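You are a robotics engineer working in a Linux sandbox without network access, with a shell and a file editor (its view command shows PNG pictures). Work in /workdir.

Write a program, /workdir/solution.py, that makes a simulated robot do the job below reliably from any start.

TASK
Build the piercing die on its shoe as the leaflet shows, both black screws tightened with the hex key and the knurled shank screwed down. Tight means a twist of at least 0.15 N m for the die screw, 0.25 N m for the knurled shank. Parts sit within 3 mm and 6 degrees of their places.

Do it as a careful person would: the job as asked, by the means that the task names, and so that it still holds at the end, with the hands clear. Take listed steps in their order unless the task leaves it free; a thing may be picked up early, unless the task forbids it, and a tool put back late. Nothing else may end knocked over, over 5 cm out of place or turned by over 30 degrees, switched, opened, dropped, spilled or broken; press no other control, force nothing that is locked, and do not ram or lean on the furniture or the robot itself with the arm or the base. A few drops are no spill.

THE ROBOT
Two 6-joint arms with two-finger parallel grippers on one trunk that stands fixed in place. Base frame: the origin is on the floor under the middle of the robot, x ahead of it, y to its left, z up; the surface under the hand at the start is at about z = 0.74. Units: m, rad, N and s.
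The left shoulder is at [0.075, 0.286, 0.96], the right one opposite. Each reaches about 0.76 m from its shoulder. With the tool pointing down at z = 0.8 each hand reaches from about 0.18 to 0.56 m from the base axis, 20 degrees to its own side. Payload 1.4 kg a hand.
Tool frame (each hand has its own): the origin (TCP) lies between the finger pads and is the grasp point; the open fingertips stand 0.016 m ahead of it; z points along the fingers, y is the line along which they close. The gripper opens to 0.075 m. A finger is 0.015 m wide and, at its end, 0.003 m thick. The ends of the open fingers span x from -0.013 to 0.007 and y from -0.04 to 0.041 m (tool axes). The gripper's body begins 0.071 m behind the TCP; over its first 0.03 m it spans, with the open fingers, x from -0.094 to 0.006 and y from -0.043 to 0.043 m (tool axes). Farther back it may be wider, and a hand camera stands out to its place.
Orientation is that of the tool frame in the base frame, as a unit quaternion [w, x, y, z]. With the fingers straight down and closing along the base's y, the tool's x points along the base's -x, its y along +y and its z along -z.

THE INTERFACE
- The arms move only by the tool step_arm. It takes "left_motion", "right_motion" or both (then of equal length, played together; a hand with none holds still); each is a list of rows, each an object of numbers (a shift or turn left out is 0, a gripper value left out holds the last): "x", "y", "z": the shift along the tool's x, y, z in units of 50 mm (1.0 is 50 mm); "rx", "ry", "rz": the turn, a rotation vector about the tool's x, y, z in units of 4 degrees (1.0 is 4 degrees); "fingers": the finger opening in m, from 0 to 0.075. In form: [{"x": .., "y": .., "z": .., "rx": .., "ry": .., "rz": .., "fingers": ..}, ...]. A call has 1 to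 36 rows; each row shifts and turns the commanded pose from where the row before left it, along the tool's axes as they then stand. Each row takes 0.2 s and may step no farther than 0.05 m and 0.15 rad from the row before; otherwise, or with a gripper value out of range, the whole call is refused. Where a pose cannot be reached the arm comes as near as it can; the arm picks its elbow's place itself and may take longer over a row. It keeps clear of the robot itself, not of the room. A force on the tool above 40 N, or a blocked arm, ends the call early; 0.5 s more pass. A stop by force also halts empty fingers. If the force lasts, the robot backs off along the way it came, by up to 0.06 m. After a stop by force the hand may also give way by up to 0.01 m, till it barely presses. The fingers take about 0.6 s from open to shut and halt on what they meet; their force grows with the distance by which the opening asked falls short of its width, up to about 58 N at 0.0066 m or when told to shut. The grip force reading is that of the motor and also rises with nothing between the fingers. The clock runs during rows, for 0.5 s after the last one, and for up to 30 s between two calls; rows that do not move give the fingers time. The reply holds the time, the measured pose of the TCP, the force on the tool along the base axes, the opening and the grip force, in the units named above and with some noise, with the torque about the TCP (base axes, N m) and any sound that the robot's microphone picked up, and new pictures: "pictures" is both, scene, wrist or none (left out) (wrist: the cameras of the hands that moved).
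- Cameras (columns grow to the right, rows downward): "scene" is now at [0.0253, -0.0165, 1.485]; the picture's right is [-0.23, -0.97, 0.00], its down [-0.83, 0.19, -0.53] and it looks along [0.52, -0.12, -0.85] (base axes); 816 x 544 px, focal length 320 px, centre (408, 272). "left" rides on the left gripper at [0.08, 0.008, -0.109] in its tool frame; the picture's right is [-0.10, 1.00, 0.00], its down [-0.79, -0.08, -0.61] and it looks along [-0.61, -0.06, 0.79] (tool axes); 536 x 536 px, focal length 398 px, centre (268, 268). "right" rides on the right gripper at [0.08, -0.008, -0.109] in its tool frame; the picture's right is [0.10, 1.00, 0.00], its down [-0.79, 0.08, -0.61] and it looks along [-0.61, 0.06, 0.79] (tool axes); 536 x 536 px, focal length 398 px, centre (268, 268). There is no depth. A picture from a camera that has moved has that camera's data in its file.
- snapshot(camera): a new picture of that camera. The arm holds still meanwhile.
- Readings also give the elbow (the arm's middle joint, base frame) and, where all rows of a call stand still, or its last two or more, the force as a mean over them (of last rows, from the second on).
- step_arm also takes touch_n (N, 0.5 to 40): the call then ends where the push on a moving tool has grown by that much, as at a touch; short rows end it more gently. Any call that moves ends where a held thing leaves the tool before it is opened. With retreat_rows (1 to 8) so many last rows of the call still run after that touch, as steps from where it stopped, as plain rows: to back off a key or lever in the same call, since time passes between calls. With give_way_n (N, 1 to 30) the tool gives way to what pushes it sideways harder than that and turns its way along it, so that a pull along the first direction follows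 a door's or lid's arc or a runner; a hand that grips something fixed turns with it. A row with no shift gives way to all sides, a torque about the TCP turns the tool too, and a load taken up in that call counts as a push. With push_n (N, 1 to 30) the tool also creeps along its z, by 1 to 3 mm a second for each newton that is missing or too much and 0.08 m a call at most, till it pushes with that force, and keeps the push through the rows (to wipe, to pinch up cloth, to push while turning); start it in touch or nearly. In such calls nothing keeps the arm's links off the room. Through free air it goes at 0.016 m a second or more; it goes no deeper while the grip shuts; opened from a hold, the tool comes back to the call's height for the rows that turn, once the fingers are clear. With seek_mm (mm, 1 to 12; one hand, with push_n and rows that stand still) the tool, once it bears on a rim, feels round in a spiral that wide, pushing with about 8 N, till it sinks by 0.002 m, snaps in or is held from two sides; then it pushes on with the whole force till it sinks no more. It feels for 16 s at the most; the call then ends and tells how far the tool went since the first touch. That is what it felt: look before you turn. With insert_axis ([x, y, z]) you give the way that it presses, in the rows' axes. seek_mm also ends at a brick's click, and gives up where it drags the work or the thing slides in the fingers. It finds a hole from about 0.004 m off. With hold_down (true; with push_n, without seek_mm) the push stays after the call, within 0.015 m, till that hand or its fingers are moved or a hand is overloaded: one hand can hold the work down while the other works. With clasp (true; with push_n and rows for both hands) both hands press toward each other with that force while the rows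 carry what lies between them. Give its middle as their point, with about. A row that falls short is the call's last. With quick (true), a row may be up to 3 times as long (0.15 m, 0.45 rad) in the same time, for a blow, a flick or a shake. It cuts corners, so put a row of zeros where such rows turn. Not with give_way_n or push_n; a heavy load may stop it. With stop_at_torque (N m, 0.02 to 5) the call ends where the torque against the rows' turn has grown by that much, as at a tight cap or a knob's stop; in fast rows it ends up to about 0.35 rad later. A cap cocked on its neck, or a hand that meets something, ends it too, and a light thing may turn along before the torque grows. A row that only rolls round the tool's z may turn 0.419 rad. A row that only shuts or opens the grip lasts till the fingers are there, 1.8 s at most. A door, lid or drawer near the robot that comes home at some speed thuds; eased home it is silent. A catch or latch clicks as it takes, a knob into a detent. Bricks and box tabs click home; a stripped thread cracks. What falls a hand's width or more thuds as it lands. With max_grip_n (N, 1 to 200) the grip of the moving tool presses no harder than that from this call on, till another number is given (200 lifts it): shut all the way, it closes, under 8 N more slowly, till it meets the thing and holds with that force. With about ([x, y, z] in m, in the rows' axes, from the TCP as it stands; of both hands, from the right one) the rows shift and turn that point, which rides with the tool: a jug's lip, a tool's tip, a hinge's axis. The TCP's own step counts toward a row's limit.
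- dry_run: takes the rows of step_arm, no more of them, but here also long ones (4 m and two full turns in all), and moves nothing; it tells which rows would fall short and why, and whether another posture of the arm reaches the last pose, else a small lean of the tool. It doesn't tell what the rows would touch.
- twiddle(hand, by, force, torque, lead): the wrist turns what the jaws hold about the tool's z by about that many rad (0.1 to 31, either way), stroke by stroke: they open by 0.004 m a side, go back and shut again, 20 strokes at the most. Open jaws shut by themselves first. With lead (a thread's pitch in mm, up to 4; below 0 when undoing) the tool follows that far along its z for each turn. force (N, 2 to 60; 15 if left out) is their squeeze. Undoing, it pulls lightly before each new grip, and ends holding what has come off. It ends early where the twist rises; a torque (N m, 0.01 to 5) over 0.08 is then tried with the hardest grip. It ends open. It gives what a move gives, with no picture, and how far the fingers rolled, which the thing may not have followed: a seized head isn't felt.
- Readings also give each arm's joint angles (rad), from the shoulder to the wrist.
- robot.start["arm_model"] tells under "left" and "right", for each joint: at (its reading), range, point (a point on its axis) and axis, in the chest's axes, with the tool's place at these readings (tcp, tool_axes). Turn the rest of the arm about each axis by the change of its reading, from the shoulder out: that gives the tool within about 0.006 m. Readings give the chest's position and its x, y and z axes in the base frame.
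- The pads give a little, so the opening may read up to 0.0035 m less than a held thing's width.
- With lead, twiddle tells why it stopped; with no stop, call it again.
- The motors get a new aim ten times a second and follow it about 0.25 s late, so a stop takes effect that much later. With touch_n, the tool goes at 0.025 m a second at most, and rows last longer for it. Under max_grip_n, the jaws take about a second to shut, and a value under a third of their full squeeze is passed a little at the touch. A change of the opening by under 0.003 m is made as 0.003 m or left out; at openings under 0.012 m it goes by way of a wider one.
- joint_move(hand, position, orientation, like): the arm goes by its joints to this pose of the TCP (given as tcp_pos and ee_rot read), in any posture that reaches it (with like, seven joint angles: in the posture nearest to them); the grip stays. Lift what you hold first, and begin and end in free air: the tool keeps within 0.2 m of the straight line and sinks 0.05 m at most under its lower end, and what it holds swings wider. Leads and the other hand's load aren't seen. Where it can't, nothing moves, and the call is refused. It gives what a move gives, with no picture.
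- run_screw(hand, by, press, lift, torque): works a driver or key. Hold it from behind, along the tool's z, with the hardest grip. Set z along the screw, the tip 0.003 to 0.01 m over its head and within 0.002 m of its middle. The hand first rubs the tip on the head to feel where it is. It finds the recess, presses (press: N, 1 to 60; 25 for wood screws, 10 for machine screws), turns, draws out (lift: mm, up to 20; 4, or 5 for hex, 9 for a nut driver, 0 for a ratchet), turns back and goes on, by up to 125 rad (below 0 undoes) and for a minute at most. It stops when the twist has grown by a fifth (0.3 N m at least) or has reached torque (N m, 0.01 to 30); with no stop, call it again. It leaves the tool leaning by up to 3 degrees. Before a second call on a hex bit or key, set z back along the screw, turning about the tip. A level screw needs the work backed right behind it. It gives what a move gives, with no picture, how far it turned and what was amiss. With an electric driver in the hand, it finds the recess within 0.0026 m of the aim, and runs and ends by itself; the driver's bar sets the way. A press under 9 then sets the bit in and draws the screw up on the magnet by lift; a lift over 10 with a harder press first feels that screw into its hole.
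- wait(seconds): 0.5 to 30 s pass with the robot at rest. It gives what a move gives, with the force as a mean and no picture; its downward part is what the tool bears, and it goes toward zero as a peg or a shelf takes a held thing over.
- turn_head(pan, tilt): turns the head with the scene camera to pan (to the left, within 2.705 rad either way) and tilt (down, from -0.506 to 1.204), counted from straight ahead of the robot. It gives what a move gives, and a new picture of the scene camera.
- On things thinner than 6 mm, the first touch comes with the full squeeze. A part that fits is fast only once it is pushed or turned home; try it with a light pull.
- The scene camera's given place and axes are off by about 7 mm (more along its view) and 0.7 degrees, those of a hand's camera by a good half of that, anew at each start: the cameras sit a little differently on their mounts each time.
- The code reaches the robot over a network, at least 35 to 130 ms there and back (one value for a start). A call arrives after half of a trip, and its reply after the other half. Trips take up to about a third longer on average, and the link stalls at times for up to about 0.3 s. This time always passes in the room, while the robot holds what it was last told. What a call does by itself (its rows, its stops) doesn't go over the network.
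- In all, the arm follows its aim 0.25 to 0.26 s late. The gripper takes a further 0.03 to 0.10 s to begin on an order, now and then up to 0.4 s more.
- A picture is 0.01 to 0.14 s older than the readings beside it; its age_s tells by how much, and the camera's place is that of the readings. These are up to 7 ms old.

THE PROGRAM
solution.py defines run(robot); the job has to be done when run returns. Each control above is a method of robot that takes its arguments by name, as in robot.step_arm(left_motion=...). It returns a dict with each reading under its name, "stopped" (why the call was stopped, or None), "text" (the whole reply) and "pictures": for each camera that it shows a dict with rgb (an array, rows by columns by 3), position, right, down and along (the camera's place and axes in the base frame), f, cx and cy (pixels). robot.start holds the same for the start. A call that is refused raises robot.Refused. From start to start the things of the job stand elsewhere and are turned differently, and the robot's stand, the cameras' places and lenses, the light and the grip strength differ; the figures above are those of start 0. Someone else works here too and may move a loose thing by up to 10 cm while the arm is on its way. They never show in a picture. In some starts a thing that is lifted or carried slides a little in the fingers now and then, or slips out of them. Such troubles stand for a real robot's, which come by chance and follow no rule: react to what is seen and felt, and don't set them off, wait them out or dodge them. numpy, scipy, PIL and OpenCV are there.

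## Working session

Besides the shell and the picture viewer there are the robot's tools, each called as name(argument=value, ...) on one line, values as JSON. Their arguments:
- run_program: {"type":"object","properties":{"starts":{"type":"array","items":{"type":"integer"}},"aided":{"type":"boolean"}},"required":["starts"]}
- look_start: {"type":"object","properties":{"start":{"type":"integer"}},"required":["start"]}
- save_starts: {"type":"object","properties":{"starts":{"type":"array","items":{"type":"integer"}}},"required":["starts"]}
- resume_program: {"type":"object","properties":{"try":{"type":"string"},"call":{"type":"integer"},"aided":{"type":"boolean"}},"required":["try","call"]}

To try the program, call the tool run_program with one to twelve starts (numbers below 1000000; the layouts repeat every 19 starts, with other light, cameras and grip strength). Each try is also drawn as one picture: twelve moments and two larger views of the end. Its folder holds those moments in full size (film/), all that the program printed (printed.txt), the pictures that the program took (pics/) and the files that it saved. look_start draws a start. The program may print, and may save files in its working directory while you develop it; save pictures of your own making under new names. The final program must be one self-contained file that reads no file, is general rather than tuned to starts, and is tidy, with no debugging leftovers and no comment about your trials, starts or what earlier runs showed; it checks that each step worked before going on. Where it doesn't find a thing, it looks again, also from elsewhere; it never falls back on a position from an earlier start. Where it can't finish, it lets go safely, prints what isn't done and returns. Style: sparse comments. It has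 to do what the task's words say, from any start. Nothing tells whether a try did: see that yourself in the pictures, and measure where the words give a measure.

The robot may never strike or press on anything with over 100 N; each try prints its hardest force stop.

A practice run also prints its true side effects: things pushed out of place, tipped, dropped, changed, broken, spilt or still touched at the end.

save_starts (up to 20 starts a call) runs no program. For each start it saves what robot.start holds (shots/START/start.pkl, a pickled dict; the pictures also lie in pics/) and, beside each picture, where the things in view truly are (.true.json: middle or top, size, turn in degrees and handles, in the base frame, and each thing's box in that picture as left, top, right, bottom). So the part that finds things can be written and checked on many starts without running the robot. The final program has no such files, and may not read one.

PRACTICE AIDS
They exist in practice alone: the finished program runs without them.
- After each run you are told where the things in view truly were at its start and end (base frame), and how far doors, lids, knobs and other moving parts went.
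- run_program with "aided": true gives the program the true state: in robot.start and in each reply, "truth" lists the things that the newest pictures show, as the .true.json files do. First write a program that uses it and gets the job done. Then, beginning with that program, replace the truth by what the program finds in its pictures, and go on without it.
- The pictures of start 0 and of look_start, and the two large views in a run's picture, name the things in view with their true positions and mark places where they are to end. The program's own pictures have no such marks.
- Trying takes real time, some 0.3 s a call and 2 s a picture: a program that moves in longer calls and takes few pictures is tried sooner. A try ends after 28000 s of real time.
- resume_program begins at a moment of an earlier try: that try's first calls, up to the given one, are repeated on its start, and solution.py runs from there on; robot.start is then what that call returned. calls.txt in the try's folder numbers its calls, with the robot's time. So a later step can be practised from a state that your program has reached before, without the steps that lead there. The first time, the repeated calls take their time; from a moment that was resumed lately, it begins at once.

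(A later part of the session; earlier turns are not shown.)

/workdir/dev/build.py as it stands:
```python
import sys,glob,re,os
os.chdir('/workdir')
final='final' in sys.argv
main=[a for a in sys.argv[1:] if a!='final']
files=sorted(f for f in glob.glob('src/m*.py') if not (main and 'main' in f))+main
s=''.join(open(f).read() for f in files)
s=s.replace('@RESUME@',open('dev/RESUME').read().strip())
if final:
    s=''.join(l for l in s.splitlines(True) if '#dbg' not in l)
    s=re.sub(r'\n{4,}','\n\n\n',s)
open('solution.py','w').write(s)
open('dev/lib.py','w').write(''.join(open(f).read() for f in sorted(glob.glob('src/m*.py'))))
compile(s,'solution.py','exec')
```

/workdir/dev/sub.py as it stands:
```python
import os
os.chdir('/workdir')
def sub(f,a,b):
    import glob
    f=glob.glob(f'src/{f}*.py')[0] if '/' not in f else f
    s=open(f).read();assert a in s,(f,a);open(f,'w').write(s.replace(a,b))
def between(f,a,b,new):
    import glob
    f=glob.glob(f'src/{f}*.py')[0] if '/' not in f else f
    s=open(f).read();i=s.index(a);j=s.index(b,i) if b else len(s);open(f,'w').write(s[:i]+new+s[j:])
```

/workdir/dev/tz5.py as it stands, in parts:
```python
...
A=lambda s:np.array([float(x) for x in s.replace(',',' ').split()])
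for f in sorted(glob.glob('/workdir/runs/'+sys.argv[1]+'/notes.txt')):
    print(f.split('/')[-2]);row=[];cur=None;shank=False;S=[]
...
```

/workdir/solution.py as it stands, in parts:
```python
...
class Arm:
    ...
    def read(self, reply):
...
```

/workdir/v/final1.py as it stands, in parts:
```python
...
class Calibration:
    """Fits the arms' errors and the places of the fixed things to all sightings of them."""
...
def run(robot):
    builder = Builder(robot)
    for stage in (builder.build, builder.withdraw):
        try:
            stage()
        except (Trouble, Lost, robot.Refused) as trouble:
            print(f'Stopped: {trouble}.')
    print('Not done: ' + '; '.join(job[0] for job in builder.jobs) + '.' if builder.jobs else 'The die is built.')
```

```bash
cd /workdir; export OMP_NUM_THREADS=1; rm -rf v/src_072; cp -r src v/src_072; python dev/build.py final; wc solution.py; python -m pyflakes solution.py 2>&1 | head; grep -n "note(\|LOG\|shot(\|save(\|truth\|open(\|pickle\|dbg" solution.py; grep -n "#" solution.py | grep -v -- "-----"; sed -n 1,345p solution.py
```

```text
  2611  16370 133345 solution.py
python3.13: No module named pyflakes
1356:        reply = self.robot.snapshot(camera=arm.name)
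120:# Slices of a finger along the tool's z: (z, lowest x, thickness). Its straight edge is at x = 7.
122:# An arm's errors: joint zeros, sag of joints 2 to 5, backlash of joint 1, shoulder pose, camera pose.
479:# How far from upright a part comes to rest on a flat top, in degrees.
583:    if thing.kind == 'spring':  # its coil ends lie under its full height
651:            # Blur makes a part look a little thicker or thinner, in each view by its own amount.
912:# Tones relative to the wood, as mixtures of (weight, mean, spread). Each colour has two looks: where it
913:# mirrors the room and where it mirrors the bench.
1460:        self.bench[self.bench[:, 0] > self.bench[:, 0].mean(), 0] -= 45  # posts stand on its back edge
1575:# Which solids of a part the fingers may take, and how far under their tops.
1798:                topples = on_head and tilt > 0  # the hand cannot lean far enough to lay it flat
1938:        if thing.kind == 'pillar' and fit.pose[2, 2] > 0.8:  # its sides look the same when it has sunk
1941:        if fit.support < 0.5 and len(views) > 1:  # the hand's own camera barely sees depth
1954:# Where a part is tried when it lands on the rim of its hole.
2415:# The leaflet's steps: part, its places on the shoe, height of its foot there, height of the mouth that it meets,
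2416:# how early it may be let go, and the parts by which it is aimed.
"""Builds the piercing die on its shoe.

Lengths are in mm. The world frame is the base frame with z = 0 on the bench top.
"""
from collections import Counter
from contextlib import suppress
from functools import cache
from itertools import combinations, compress, pairwise, product

import cv2
import numpy as np
from scipy.optimize import least_squares, milp
from scipy.spatial.transform import Rotation

cv2.setNumThreads(1)
rad = np.radians
norm = np.linalg.norm
BENCH = np.array([0, 0, 740.0])
UP = np.array([0, 0, 1.0])


class Trouble(Exception):
    """A step did not work out."""


class Lost(Exception):
    """A thing is no longer where it was thought to be."""

    def __init__(self, thing, how):
        super().__init__(f'the {thing.kind} {how}')
        self.thing = thing


# ---------------------------------------------------------------- geometry

def shift(x=0.0, y=0.0, z=0.0):
    return np.array([[1, 0, 0, x], [0, 1, 0, y], [0, 0, 1, z], [0, 0, 0, 1.0]])


def rot_x(a):
    c, s = np.cos(a), np.sin(a)
    return np.array([[1, 0, 0, 0], [0, c, -s, 0], [0, s, c, 0], [0, 0, 0, 1]])


def rot_y(a):
    c, s = np.cos(a), np.sin(a)
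    return np.array([[c, 0, s, 0], [0, 1, 0, 0], [-s, 0, c, 0], [0, 0, 0, 1]])


def rot_z(a):
    c, s = np.cos(a), np.sin(a)
    return np.array([[c, -s, 0, 0], [s, c, 0, 0], [0, 0, 1, 0], [0, 0, 0, 1]])


def frame(R, p):
    T = np.eye(4)
    T[:3, :3], T[:3, 3] = R, p
    return T


def inverse(T):
    return frame(T[:3, :3].T, -T[:3, 3] @ T[:3, :3])


def apply(T, points):
    return np.asarray(points) @ T[:3, :3].T + T[:3, 3]


def twist(x):
    """Pose from a shift and a rotation vector."""
    return frame(cv2.Rodrigues(np.array(x[3:6], float))[0], x[:3])


def untwist(T):
    return np.r_[T[:3, 3], Rotation.from_matrix(T[:3, :3]).as_rotvec()]


def adjoint(T):
    A = np.zeros((6, 6))
    A[:3, :3] = A[3:, 3:] = T[:3, :3]
    A[:3, 3:] = np.cross(T[:3, 3], T[:3, :3], axisb=0, axisc=0)
    return A


def flat(x, y, yaw=0.0, z=0.0):
    return shift(x, y, z) @ rot_z(yaw)


def about(point, angle):
    """A turn about the upright line through a point."""
    return shift(*point) @ rot_z(angle) @ shift(*-point)


def yaw_of(T):
    return np.arctan2(T[1, 0], T[0, 0])


def wrap(a, period=2 * np.pi):
    return (a + period / 2) % period - period / 2


def unit(v):
    return v / np.maximum(norm(v, axis=-1, keepdims=True), 1e-9)


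DOWN = np.diag([-1.0, 1, -1, 1])


def pointing(heading, tilt):
    """Tool turned down, its fingers leaning by tilt toward heading, the camera on the other side."""
    return rot_z(heading) @ rot_y(-tilt) @ DOWN


# ---------------------------------------------------------------- arms

WRIST = np.array([44, 0, 166.3])
UPPER, FORE, CRANK = 264.0, np.hypot(245, 60), np.arctan2(245, 60)
JOINT_AXES = (2, 1, 1, 1, 0, 2)
LINK_MASS = np.array([0, 1.0, 0.8, 0.4, 0, 0.9])
# Slices of a finger along the tool's z: (z, lowest x, thickness). Its straight edge is at x = 7.
FINGER = np.array([(16, -3, 3), (0, -19, 6.5), (-20, -38, 14), (-35, -56, 24), (-45, -76, 33), (-60, -94, 36)])
# An arm's errors: joint zeros, sag of joints 2 to 5, backlash of joint 1, shoulder pose, camera pose.
ZERO, SAG, LASH, MOUNT, CAMERA = slice(0, 6), slice(6, 10), 10, slice(11, 17), slice(17, 23)
ERROR_MEAN = np.r_[np.zeros(6), rad([0.05, 0.22, 0.4, 1.5]), rad(0.06), 0, 0, 2, 0, rad(-0.55), np.zeros(7)]
ERROR_SPREAD = np.r_[rad([1.8] * 6), rad([0.1, 0.15, 0.4, 0.8]), rad(0.03),
                     5, 5, 5, rad([0.4, 0.4, 0.01]), 5, 5, 5, rad([0.6] * 3)]


class Arm:
    """Kinematics of one arm, with a model of how its true pose differs from its readings."""

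    def __init__(self, name, start):
        self.name = name
        self.side = 1 if name == 'left' else -1
        self.base = np.array([60, 300.0 * self.side, 220])
        swing = sorted((2.583 * self.side, -3.019 * self.side))
        self.low = np.array([swing[0], -1.536, 0.45, -1.536, -1.536, -2.059])
        self.high = np.array([swing[1], 2.059, 2.95, 1.536, 1.536, 2.059])
        self.slack, self.astray = 0.0, np.zeros(3)
        self.set_error(ERROR_MEAN)
        self.q = self.wood = None
        self.read(start)
        self.command = self.reading
        self.opening = self.width
        self.mount = inverse(self.reading) @ camera_frame(start['pictures'][name])

    def set_error(self, error):
        """Also ties the true poses to the arm's real footing, by taking the readings as right straight ahead."""
        self.error, ahead = error, self.around(0, 360, 100)
        true = self.true_chain(self.solve(ahead), 0)[6]
        self.footing = flat(*ahead[:2, 3], -error[0]) @ shift(*-true[:2, 3])

    def read(self, reply):
        w, x, y, z = reply[self.name + '_ee_rot']
        self.reading = frame(Rotation.from_quat([x, y, z, w]).as_matrix(),
                             1000 * np.array(reply[self.name + '_tcp_pos']) - BENCH)
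        self.force = np.array(reply[self.name + '_contact_force'])
        self.torque = np.array(reply[self.name + '_ft_torque'])
        self.width = 1000 * reply[self.name + '_gripper_width']
        q = self.solve(self.reading)
        if self.q is not None:
            self.slack = np.clip(self.slack - (q[0] - self.q[0]) / ERROR_MEAN[LASH], -1, 1)
        self.q = q

    def chain(self, q):
        """Frames of the six joints and of the tool."""
        frames = [shift(*self.base) @ rot_z(q[0])]
        for step in (shift(20) @ rot_y(q[1]), shift(z=UPPER) @ rot_y(q[2] - np.pi / 2),
                     shift(245, 0, 60) @ rot_y(q[3] - np.pi / 2), shift(z=-74) @ rot_x(q[4]),
                     rot_z(q[5]), DOWN @ shift(*WRIST)):
            frames.append(frames[-1] @ step)
        return np.array(frames)

    def solve(self, T, straightest=0.0):
        """Joint angles for one pose or many; the arm is stretched toward those that are too far."""
        x, y, z = np.moveaxis(T[..., :3, 3] - T[..., :3, :3] @ WRIST - self.base, -1, 0)
        swing = np.arctan2(y, x)
        R = np.moveaxis(T[..., :3, :3] * (-1, 1, -1), (-2, -1), (0, 1))
        out, across = np.cos(swing) * R[0] + np.sin(swing) * R[1], np.cos(swing) * R[1] - np.sin(swing) * R[0]
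        pitch = np.arctan2(out[2], R[2, 2])
        r, z = np.hypot(x, y) - 20 + 74 * np.sin(pitch), z + 74 * np.cos(pitch)
        bend = np.arccos(np.clip((r * r + z * z - UPPER ** 2 - FORE ** 2) / (2 * UPPER * FORE), -1, np.cos(straightest)))
        shoulder = np.arctan2(r, z) - np.arctan2(FORE * np.sin(bend), UPPER + FORE * np.cos(bend))
        elbow = bend - CRANK + np.pi / 2
        return np.stack([swing, shoulder, elbow, pitch - shoulder - elbow + np.pi,
                         np.arcsin(np.clip(-across[2], -1, 1)), np.arctan2(across[0], across[1])], -1)

    def load(self, q):
        """Gravity's torque on each joint in N m."""
        F = self.chain(q)
        p = F[:, :3, 3]
        centres = np.array([p[0], (p[1] + p[2]) / 2, (p[2] + p[3]) / 2, p[4], p[4], p[5] - 46 * F[5, :3, 2]])
        mass = np.cumsum(LINK_MASS[::-1])[::-1]
        lever = np.cumsum((centres * LINK_MASS[:, None])[::-1], 0)[::-1] - mass[:, None] * p[:6]
        axes = F[range(6), :3, JOINT_AXES]
        return 0.0098 * (lever[:, 0] * axes[:, 1] - lever[:, 1] * axes[:, 0])

    def deflection(self, load, slack):
        d = self.error[ZERO].copy()
        d[1:5] += self.error[SAG] * load[1:5]
        d[0] += self.error[LASH] * slack
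        return d

    def stand(self):
        return shift(*self.base + self.astray) @ twist(self.error[MOUNT]) @ shift(*-self.base)

    def true_chain(self, q, slack):
        return self.stand() @ self.chain(q + self.deflection(self.load(q), slack))

    @property
    def pose(self):
        return self.true_chain(self.q, self.slack)[6]

    @property
    def eye(self):
        """The camera's pose in the tool frame."""
        return self.mount @ twist(self.error[CAMERA])

    def joints_for(self, T):
        """The joint readings at which the tool is truly at T, or as near as they and the real joints allow."""
        straightest = self.low[2] + CRANK - np.pi / 2
        real = self.chain(np.clip(self.solve(self.footing @ T, straightest), self.low, self.high))[6]
        q = self.solve(inverse(self.footing @ self.stand()) @ real, straightest + self.error[2])
        return np.clip(q - self.deflection(self.load(q - self.deflection(self.load(q), 0)), 0), self.low, self.high)

    def nearest(self, T):
        return T if self.margin(T) >= 0 else self.true_chain(self.joints_for(T), 0)[6]

    def margin(self, T):
        """How far the joints stay from their limits at one pose or many: in rad, or in dm of reach."""
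        q = self.solve(np.array([inverse(self.stand()) @ T, self.footing @ T]))
        q[0] -= self.error[ZERO]
        room = np.minimum(q - self.low, self.high - q).min(0)
        return np.minimum(room.min(-1), room[..., 2] * (0.27 + 0.64 * abs(room[..., 2])))

    def camera_jacobian(self, q, slack):
        """The camera's pose, and its motion in its own frame for a change of each error."""
        F = self.true_chain(q, slack)
        camera = F[6] @ self.eye
        back = inverse(camera)
        joints = np.array([adjoint(back @ F[i])[:, 3 + JOINT_AXES[i]] for i in range(6)]).T
        return camera, np.c_[joints, joints[:, 1:5] * self.load(q)[1:5], joints[:, 0] * slack,
                             adjoint(back @ shift(*self.base)), np.eye(6)]

    def skeleton(self, T):
        """Spheres (x, y, z, radius) that cover the arm at a tool pose."""
        F = self.chain(self.solve(T))
        knots = np.vstack([F[1:3, :3, 3], apply(F[2], (60, 0, 60)), F[3:5, :3, 3],
                           apply(F[6], [(88, 0, -114), (-44, 0, -70), (-5, 0, 0)])])
        columns = (*knots.T, (76, 82, 72, 68, 62, 20, 58, 38))
        return np.transpose([np.interp(np.arange(0, 7.1, 0.2), range(8), column) for column in columns])

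    def around(self, swing, radius, z, tilt=0.0, roll=0.0):
        """Tool pose in cylinder coordinates about the shoulder; angles in degrees."""
        return (flat(*self.base[:2], rad(swing)) @ shift(radius, 0, z) @ rot_y(-rad(tilt))
                @ rot_z(rad(roll)) @ DOWN)

    def arc(self, A, B):
        """Poses from A to B that swing about the shoulder and turn each wrist joint evenly."""
        ends = []
        for T in (A, B):
            q = self.solve(T)
            local = apply(rot_z(-q[0]), T[:3, 3] - self.base)
            ends.append(np.r_[local, q[0], q[1] + q[2] + q[3] - np.pi, q[4], q[5]])
        change = ends[1] - ends[0]
        count = int(max(norm(change[:3]) + 500 * abs(change[3]), 300 * abs(change[3:]).sum()) / 25) + 1
        path = []
        for t in np.arange(1, count + 1) / count:
            x, y, z, swing, pitch, lean, roll = ends[0] + t * change
            path.append(shift(*self.base) @ rot_z(swing) @ shift(x, y, z) @ rot_y(pitch) @ rot_x(lean)
                        @ rot_z(roll) @ DOWN)
        return path


# ---------------------------------------------------------------- pictures

def camera_frame(picture):
    u, _, v = np.linalg.svd(np.c_[picture['right'], picture['down'], picture['along']])
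    return frame(u @ v, 1000 * np.array(picture['position']) - BENCH)


def sample(image, pixels):
    """Bilinear look-up at an array of (column, row)."""
    points = np.asarray(pixels, np.float32).reshape(-1, 2)
    count = len(points)
    grid = np.zeros((-(-count // 1024) * 1024 or 1024, 2), np.float32)
    grid[:count] = points
    values = cv2.remap(image, grid.reshape(-1, 1024, 2), None, cv2.INTER_LINEAR)
    return values.reshape(len(grid), *image.shape[2:])[:count].reshape(*np.shape(pixels)[:-1], *image.shape[2:])


class View:
    """A picture with its camera's pose; that of a hand camera follows the arm's calibration."""
    play, carries, screens = np.zeros((3, 3)), None, ()

    def __init__(self, picture, arm=None):
        self.rgb = np.ascontiguousarray(picture['rgb'])
        self.f = picture['f']
        self.centre = np.array([picture['cx'], picture['cy']]) - 0.5
        self.arm = arm
        self.pose = camera_frame(picture)
        if arm:
            self.q, self.slack, self.width = arm.q, arm.slack, arm.width
        self.update()

    def update(self):
        self.free = np.zeros(self.rgb.shape[:2], np.uint8)
        self.free[2:-2, 2:-2] = 1
        if self.arm:
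            self.tool = self.arm.true_chain(self.q, self.slack)[6]
            self.pose = self.tool @ self.arm.eye
            for side in (-1, 1):
                slices = [[(x, side * (self.width / 2 + y), z) for x, y in ((7, 0), (7, thick), (low, 0))]
                          for z, low, thick in FINGER]
                for a, b in zip(slices, slices[1:]):
                    self.hide(apply(self.tool, a + b), 4)
            self.hide(apply(self.tool, list(product((7,), (-150, 150), (-54, -105)))), 4)

    def hide(self, points, border=2):
        local = apply(inverse(self.pose), points)
        if (local[:, 2] > 5).all():
            hull = cv2.convexHull(np.round(self.pixels(local)).astype(np.int32))
            cv2.fillConvexPoly(self.free, hull, 0)
            cv2.polylines(self.free, [hull], True, 0, 2 * border)

    def pixels(self, local):
        return local[..., :2] / np.maximum(local[..., 2:], 1) * self.f + self.centre

    def project(self, points):
        return self.pixels(apply(inverse(self.pose), points))

    def on_plane(self, pixels, z):
        rays = (np.asarray(pixels) - self.centre) / self.f @ self.pose[:3, :2].T + self.pose[:3, 2]
        return self.pose[:3, 3] + rays * (z - self.pose[2, 3]) / np.minimum(rays[..., 2:], -1e-3)

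    def shows(self, pixels):
        return sample(self.free, pixels) > 0

    @property
    def image(self):
        return cv2.GaussianBlur(self.rgb.astype(np.float32), (0, 0), 0.7)


# ---------------------------------------------------------------- things
```

```bash
cd /workdir; grep -v '#dbg' src/m5_body.py; ls dev/*.py | wc -l; ls dev | grep -i "unus\|lint\|tidy"
```

```text
# ---------------------------------------------------------------- motion

TRUNK = Obstacles([Thing('trunk', np.eye(4))])


def hand_cloud(side):
    """Spheres (x, y, z, radius) that cover one finger, and the rest of the hand."""
    finger = []
    for z in (16, 12, 8, 4, 0, -5, -10, -16, -23, -30, -38, -46, -55):
        low, thick = (np.interp(-z, -FINGER[:, 0], FINGER[:, i]) for i in (1, 2))
        for t in np.linspace(0, 1, 4 if z > -12 else 6):
            finger += [(7 + t * (low - 7), y, z, 0) for y in (0, thick * (1 - 0.4 * t))]
    hand = [(x, y, -70, 14) for x in np.linspace(-81, -6, 5) for y in np.linspace(-33, 33, 5)]
    hand += [(-44, 0, z, 33) for z in range(-105, -200, -22)] + [(-44, 0, z, 44) for z in (-175, -225)]
    hand += [(x, 8 * side, -114, 9) for x in range(0, 80, 15)] + [(88, 8 * side, -114, 17)]
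    finger, hand = np.array(finger), np.array(hand, float)
    for spheres in (finger, hand):
        spheres[:, 3] += 0.025 * norm(spheres[:, :3] - (0, 0, 10), axis=1)
    return finger, hand


def apart(a, b):
    """The gap between two sets of spheres."""
    return (norm(a[:, None, :3] - b[:, :3], axis=2) - a[:, None, 3] - b[:, 3]).min()


def line(A, B, step=12.0):
    change = untwist(inverse(A) @ B)
    count = int(max(norm(change[:3]), 150 * norm(change[3:])) / step) + 1
    return [A @ twist(change * i / count) for i in range(1, count + 1)]


class Body:
    """Moves the arms to true poses, clear of the known things, and takes pictures."""

    def __init__(self, robot):
        self.robot = robot
        self.arms = [Arm(name, robot.start) for name in ('left', 'right')]
        self.clouds = {arm: hand_cloud(arm.side) for arm in self.arms}
        self.things = [Thing('trunk', np.eye(4))]
        self.headroom = 150.0
        self.random = np.random.default_rng(0)
        self.holder, self.held, self.grip, self.clamp, self.doubt = None, None, np.eye(4), 0.0, 1.0

    def others(self, *things):
        return [t for t in self.things if t not in things and t is not self.held]

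    def partner(self, arm):
        return self.arms[arm is self.arms[0]]

    def cloud(self, arm, *openings):
        finger, hand = self.clouds[arm]
        fingers = np.vstack([finger + (0, opening / 2, 0, 0) for opening in openings])
        return np.vstack([fingers, fingers * (1, -1, 1, 1), hand])

    def gap(self, cloud, T, obstacles, horizon=30.0):
        """The room around some spheres. Under the headroom, where unknown things may stand, it counts as small."""
        points, radii = apply(T, cloud[:, :3]), cloud[:, 3]
        height = (points[:, 2] - radii).min()
        return min((obstacles.distance(points, horizon + 50) - radii).min(), height, max(height - self.headroom, 4), horizon)

    def berth(self, arm, cloud, T):
        """How far a hand may still go toward the trunk, be it truly or by the readings."""
        def gap(pose):
            return (TRUNK.distance(apply(pose, cloud[:, :3]), 99) - cloud[:, 3]).min()

        true = gap(T) - 7
        return true if true > 33 else min(true, gap(arm.chain(arm.joints_for(T))[6]))

    def raised(self, arm, T, z, inward=0):
        """The pose lifted to z, and drawn toward the shoulder or pushed out as far as the reach asks."""
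        outward = unit((T[:3, 3] - arm.base) * (1, 1, 0))
        for radial in (0, -10, 10, -20, 20, -35, 35, -50, 50, -75, 75, -100, 100, -140, 140):
            pose = shift(*outward * (radial - inward) + UP * max(z - T[2, 3], 0)) @ T
            if arm.margin(pose) > 0:
                return pose
        return T

    def travel(self, arm, goal, fingers=None):
        arm.astray = np.zeros(3)
        for _ in range(3):
            path = self.path(arm, arm.pose, goal, fingers or arm.width)
            if not path:
                raise Trouble(f'the {arm.name} hand has no clear path')
            if not self.follow(arm, *path, fingers=fingers):
                return self.anchor(arm)
            self.slide(arm, self.raised(arm, arm.pose, arm.pose[2, 3] + 15, 15))
            self.anchor(arm)
        raise Trouble(f'the {arm.name} arm is blocked')

    def anchor(self, arm):
        """Names the commanded pose outright where the sum of the rows has strayed from it."""
        lag = untwist(inverse(arm.command) @ arm.reading)
        if norm(lag[:3]) > 2.5 or norm(lag[3:]) > 0.017:
            x, y, z, w = Rotation.from_matrix(arm.command[:3, :3]).as_quat().tolist()
            try:
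                self.take(self.robot.joint_move(hand=arm.name, position=((arm.command[:3, 3] + BENCH) / 1000).tolist(),
                                                orientation=[w, x, y, z], like=list(self.reply[arm.name + '_joint angles'])))
            except self.robot.Refused:
                if norm(lag[:3]) > 8:
                    arm.command = arm.reading
        if norm((arm.command - arm.reading)[:3, 3]) > 18:
            raise Trouble(f'the {arm.name} hand does not get to its place')

    def path(self, arm, start, goal, opening, detours=200):
        """The lowest clear path between two poses and the speeds along it, or None."""
        cloud, other = self.cloud(arm, opening), self.partner(arm)
        if arm is self.holder:
            cloud = np.vstack([cloud, np.insert(apply(self.grip, self.held.shape.skin), 3, 0, 1)])
        load = [Thing(self.held.kind, other.pose @ self.grip)] if self.holder is other else []
        obstacles, neighbour = Obstacles(self.others() + load), other.skeleton(other.pose)

        def room(T):
            return min(self.gap(cloud, T, obstacles, 45), self.berth(arm, cloud, T), apart(arm.skeleton(T), neighbour) / 2)

        def better(best, a, b):
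            score, path, gaps = 0, [], []
            for T in map(arm.nearest, line(start, a) + arm.arc(a, b) + line(b, goal)):
                path.append(T)
                gaps.append(room(T))
                wanted = min(18, *(gap - 1 + 0.3 * norm(T[:2, 3] - p[:2]) for p, gap in ends))
                score = min(score, (gaps[-1] - wanted) / 4 + min(gaps[-1], 3) - min(wanted, 3))
                if score < best[0]:
                    return best
            return score, path, gaps, [a, b]

        ends, best = [(T[:3, 3], room(T)) for T in (start, goal)], (-np.inf,)
        for inward, z in product((0, 80, 160), (0, 60, 90, 120, 150, 180, 220, 260, 310)):
            if best[0] < 0 and not 0 < z < min(start[2, 3], goal[2, 3]):
                best = better(best, *(self.raised(arm, T, z, inward) for T in (start, goal)))
        for i in range(detours):
            if best[0] < -1.5:
                vias, step = best[3][:], self.random.normal(0, (50, 50, 50, 0.15, 0.15, 0.15)) * self.random.uniform(0.3, 2)
                vias[i % 2] = arm.nearest(shift(*step[:3]) @ vias[i % 2] @ twist(step * (0, 0, 0, 1, 1, 1)))
                best = better(best, *vias)
        score, path, gaps, _ = best
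        if min(gaps) > min(0, ends[0][1], gaps[-1]) - 3 and gaps[-1] > -3:
            return path, np.clip(np.array(gaps) * 1.1, 12, 45)

    def take(self, reply):
        for arm in self.arms:
            arm.read(reply)
        self.reply = reply
        return reply

    def send(self, arm, commands, fingers=None, **options):
        """Plays commanded poses, one a row. Returns whether it was stopped."""
        for first in range(0, len(commands), 36):
            rows = []
            for T in commands[first:first + 36]:
                step = untwist(inverse(arm.command) @ T) / np.r_[[50] * 3, [rad(4)] * 3]
                rows.append(dict(zip(('x', 'y', 'z', 'rx', 'ry', 'rz'), step.tolist())))
                arm.command = T
            if fingers is not None:
                arm.opening = float(np.clip(fingers, 0, 75))
                rows[0]['fingers'] = arm.opening / 1000
            reply = self.take(self.robot.step_arm(**{arm.name + '_motion': rows}, **options))
            stopped = bool(reply['stopped']) or any('out of reach' in key for key in reply)
            if stopped:
                arm.command = arm.reading
                self.take(self.robot.wait(seconds=0.5))
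            if arm is self.holder and arm.width < self.clamp - 3:
                self.held.pose = arm.pose @ self.grip
                lost, self.holder, self.held = self.held, None, None
                raise Lost(lost, 'slipped out of the fingers')
            if stopped:
                return True
        return False

    def follow(self, arm, path, speed=45.0, **options):
        """Goes through true poses at speed mm a row."""
        corners = [arm.command] + [arm.chain(arm.joints_for(T))[6] for T in path]
        steps = [untwist(inverse(A) @ B) for A, B in zip(corners, corners[1:])]
        rows = np.cumsum(np.r_[0, np.array([max(norm(s[:3]), 330 * norm(s[3:]), 1e-6) for s in steps]) / speed])
        count = int(rows[-1]) + 1
        commands = []
        for at in np.interp(np.arange(1, count + 1) / count * rows[-1], rows, range(len(corners))):
            i = min(int(at), len(steps) - 1)
            commands.append(corners[i] @ twist(steps[i] * (at - i)))
        return self.send(arm, commands, **options)

    def slide(self, arm, goal, speed=12.0, **options):
        return self.follow(arm, line(arm.pose, goal)[1:-1] + [goal], speed, **options)

    def stay(self, arm, rows=1, **options):
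        return self.send(arm, [arm.command] * rows, **options)

    def look(self, arm):
        """A picture, taken once the arm has come to rest."""
        for _ in range(6):
            before = arm.q
            self.stay(arm)
            if abs(arm.q - before).max() < 0.004:
                break
        reply = self.robot.snapshot(camera=arm.name)
        view = View(reply['pictures'][arm.name], arm)
        view.carries = self.held if arm is self.holder else None
        return view

    def park(self, arm):
        self.travel(arm, arm.around(75 * arm.side, 270, 260))

    def use(self, arm):
        """Gets the other arm out of the way."""
        other = self.partner(arm)
        if other is not self.holder and other.q[0] * other.side < rad(70):
            self.park(other)

    def approach(self, arm, goal):
        """Takes an empty hand to a pose if there is a clear path."""
        try:
            self.travel(arm, goal, fingers=75)
        except Trouble:
            return False
        return True

    def visit(self, arm, goal):
        self.use(arm)
        return self.approach(arm, goal)

    def aim(self, arm, point, distance, turn, tilt, lean=0.0, row=130):
        """Tool pose from which the camera sees the point above the fingertips; angles in degrees."""
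        heading = np.arctan2(*(point - arm.base)[1::-1])
        T = pointing(heading + rad(turn), rad(tilt)) @ rot_x(rad(lean))
        target = apply(T @ arm.eye, distance * unit(np.array([0, row - 268, 398.0])))
        return shift(*point - target) @ T
107
```

```bash
cd /workdir; cat > dev/unused.py <<'E'
import ast,re,collections
s=open('/workdir/solution.py').read();t=ast.parse(s)
words=collections.Counter(re.findall(r'[A-Za-z_]\w*',s))
for n in ast.walk(t):
    if isinstance(n,(ast.FunctionDef,ast.ClassDef)) and words[n.name]<2: print('def',n.name)
    if isinstance(n,ast.alias) and words[(n.asname or n.name).split('.')[0]]<2: print('import',n.name)
    if isinstance(n,ast.Name) and isinstance(n.ctx,ast.Store) and words[n.id]<2 and n.id!='_': print('name',n.id,n.lineno)
    if isinstance(n,ast.FunctionDef):
        st={x.id for x in ast.walk(n) if isinstance(x,ast.Name) and isinstance(x.ctx,ast.Store)}|{a.arg for a in n.args.args}
        ld={x.id for x in ast.walk(n) if isinstance(x,ast.Name) and isinstance(x.ctx,ast.Load)}
        for v in st-ld-{'_','self'}: print('local',n.name,v)
stored={x.attr for x in ast.walk(t) if isinstance(x,ast.Attribute) and isinstance(x.ctx,ast.Store)}
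loaded={x.attr for x in ast.walk(t) if isinstance(x,ast.Attribute) and isinstance(x.ctx,ast.Load)}
print('attrs',stored-loaded, 'maxlen',max(map(len,s.splitlines())))
E
python dev/unused.py; grep -H "LOST" runs/0[4-7]*/notes.txt | sed 's#runs/##; s#/notes.txt##' | sort | uniq -c | sort -k2 | cut -c1-120; ls -d runs/0[4-7]* | wc -l
```

```text
def run
local solve index
attrs {'calibration'} maxlen 141
      2 047_start0:LOST the key is not in its place
      1 047_start0:LOST the pillar is not in its place
      1 047_start0:LOST the screw did not come between the fingers
      2 049_start0:LOST the key is not where it was
      1 049_start0:LOST the screw did not come between the fingers
      8 049_start2:LOST the bush is not where it was
      1 049_start7:LOST the key is not where it was
      1 049_start8:LOST the key is not where it was
      1 049_start8:LOST the screw slipped out of the fingers
      1 050_start11:LOST the key is not where it was
      1 050_start11:LOST the screw is not where it was
      1 050_start12:LOST the bush did not come between the fingers
      1 050_start12:LOST the bush is not where it was
      1 050_start14:LOST the shank is not in its place
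      3 050_start16:LOST the pillar is not where it was
      1 051_start10:LOST the pin did not come between the fingers
      1 051_start11:LOST the screw did not come between the fingers
      1 051_start12:LOST the bush did not come between the fingers
      1 051_start12:LOST the bush slipped out of the fingers
      1 051_start12:LOST the pillar slipped out of the fingers
      2 053_start12:LOST the bush did not come between the fingers
      1 053_start12:LOST the plate is not where it was
      1 053_start12:LOST the shank did not come between the fingers
      1 053_start12:LOST the shank is not in its place
      1 053_start12:LOST the shank is not where it was
      1 053_start12:LOST the spring slipped out of the fingers
      1 053_start7:LOST the key is not in its stand
      1 053_start7:LOST the key is not where it was
      1 053_start8:LOST the shank slipped out of the fingers
      1 057_start27:LOST the block slipped out of the fingers
      2 057_start27:LOST the spring slipped out of the fingers
      1 057_start30:LOST the pin did not come between the fingers
      1 057_start48:LOST the pin did not come between the fingers
      1 057_start48:LOST the pin slipped out of the fingers
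      1 057_start7:LOST the button is not where it was
      1 057_start7:LOST the button slipped out of the fingers
      1 059_start23:LOST the screw is not where it was
      1 059_start24:LOST the key is not where it was
      1 059_start32:LOST the key does not stand in its hole
      8 059_start49:LOST the key did not come between the fingers
      1 059_start49:LOST the key does not stand in its hole
      1 060_start24:LOST the pillar is not in its place
      1 060_start24:LOST the spring slipped out of the fingers
      1 060_start38:LOST the spring is not where it was
      1 060_start53:LOST the button is not where it was
      1 060_start54:LOST the button is not in its place
      1 062_start77:LOST the bush is not where it was
      1 062_start86:LOST the pin did not come between the fingers
      1 062_start88:LOST the bush did not come between the fingers
      1 063_start101:LOST the block is not where it was
      1 063_start102:LOST the plate slipped out of the fingers
      1 063_start103:LOST the shank did not come between the fingers
      1 063_start104:LOST the button is not where it was
      1 063_start106:LOST the block slipped out of the fingers
      1 063_start111:LOST the block is not where it was
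      1 063_start111:LOST the block slipped out of the fingers
      1 063_start112:LOST the bush slipped out of the fingers
      1 063_start112:LOST the spring slipped out of the fingers
      1 063_start98:LOST the screw slipped out of the fingers
      1 065_start112:LOST the bush slipped out of the fingers
      1 067_start126:LOST the key is not where it was
      1 067_start126:LOST the shank slipped out of the fingers
      1 067_start128:LOST the bush is not where it was
      1 067_start130:LOST the block is not where it was
      1 067_start133:LOST the spring is not where it was
      1 067_start133:LOST the spring slipped out of the fingers
      1 072_start141:LOST the shank did not come between the fingers
122
```

```bash
cd /workdir; grep -n "calibration\b" src/*.py dev/x_common.py | head -20; grep -n -A42 "def solve" src/m4b_calib.py
```

```text
src/m2_view.py:21:    """A picture with its camera's pose; that of a hand camera follows the arm's calibration."""
src/m4b_calib.py:3:# ---------------------------------------------------------------- calibration
src/m6_survey.py:27:        self.calibration = calibration = Calibration(self.arms, fixtures)
src/m6_survey.py:41:                T, thing, _, _ = choices.pop(np.argmax([calibration.gain(arm, *c[1:], good) for c in choices]))
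src/m6_survey.py:46:                if calibration.add(views[-1], thing, self.others(thing)) is not None:
src/m6_survey.py:47:                    calibration.solve()
src/m6_survey.py:50:                calibration.tips.append((views[0], tips))
src/m6_survey.py:53:        calibration.solve(3)
src/m6_survey.py:55:        note('resid', np.median(abs(np.array(calibration.residuals)), 0), [np.r_[t.pose[:2, 3], yaw_of(t.pose) * 57.3] for t in fixtures])  #dbg
dev/x_common.py:11:    pickle.dump(dict(start=st,log=LOG,err=[a.error for a in b.arms],things=[(t.kind,t.pose) for t in b.things],sight=[(s[0].name,s[1],s[2],s[3].kind,s[4],s[5]) for s in b.calibration.sightings],tips=[(v.arm.name,p) for v,p in b.calibration.tips],scene=(b.scene.rgb,b.scene.f,b.scene.pose),truth=getattr(b,'alltruth',None),extra=extra,bench=getattr(b,'bench',None)),open('log.pkl','wb'))
72:    def solve(self, rounds=2):
73-        for _ in range(rounds):
74-            H = np.diag(self.spread ** -2.0)
75-            g = np.r_[np.concatenate([arm.error - ERROR_MEAN for arm in self.arms]),
76-                      np.zeros(3 * len(self.fixtures))] / self.spread ** 2
77-            self.residuals = []  #dbg
78-            for index, (*sighting, weight) in enumerate(self.sightings):
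79-                r, J = self.jacobian(*sighting)
80-                self.residuals.append(np.r_[r * [1, 1, 1, 57, 57, 57], r @ weight @ r])  #dbg
81-                weight = weight / (1 + r @ weight @ r / (25 if len(self.sightings) > 12 else 2500))
82-                H += J.T @ weight @ J
83-                g += J.T @ weight @ r
84-            for view, pixels in self.tips:
85-                def miss(change):
86-                    return (view.pixels(apply(inverse(view.arm.eye @ twist(change)), FINGERTIPS)) - pixels).ravel()
87-                r = miss(np.zeros(6))
88-                J = np.zeros((4, len(g)))
89-                J[:, self.columns(view.arm)][:, CAMERA] = np.array([miss(e * 1e-4) - r for e in np.eye(6)]).T * 1e4
90-                H += J.T @ J / 0.7 ** 2
91-                g += J.T @ r / 0.7 ** 2
92-            self.covariance = np.linalg.inv(H)
93-            step = -self.covariance @ g
94-            for arm in self.arms:
95-                arm.set_error(arm.error + step[self.columns(arm)])
96-            for thing, change in zip(self.fixtures, step[2 * len(ERROR_MEAN):].reshape(-1, 3)):
97-                thing.pose = thing.pose @ flat(*change)
```

```bash
cd /workdir; export OMP_NUM_THREADS=1; PYTHONPATH=dev python - <<'E'
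from sub import *
sub('m4b_',"for index, (*sighting, weight) in enumerate(self.sightings):","for *sighting, weight in self.sightings:")
sub('m6_',"        self.calibration = calibration = Calibration(self.arms, fixtures)\n","        calibration = Calibration(self.arms, fixtures)\n        self.calibration = calibration  #dbg\n")
sub('m9_main',"except (Trouble, Lost, robot.Refused) as trouble:","except Exception as trouble:")
E
python dev/build.py final; python dev/unused.py; tail -12 solution.py; cp solution.py v/final2.py; python -c "import solution; print('ok')"; diff v/final1.py solution.py | grep -c '^[<>]'
```

```text
def run
attrs set() maxlen 141
        for arm in sorted(self.arms, key=lambda arm: -arm.pose[2, 3]):
            self.park(arm)


def run(robot):
    builder = Builder(robot)
    for stage in (builder.build, builder.withdraw):
        try:
            stage()
        except Exception as trouble:
            print(f'Stopped: {trouble}.')
    print('Not done: ' + '; '.join(job[0] for job in builder.jobs) + '.' if builder.jobs else 'The die is built.')
ok
82
```

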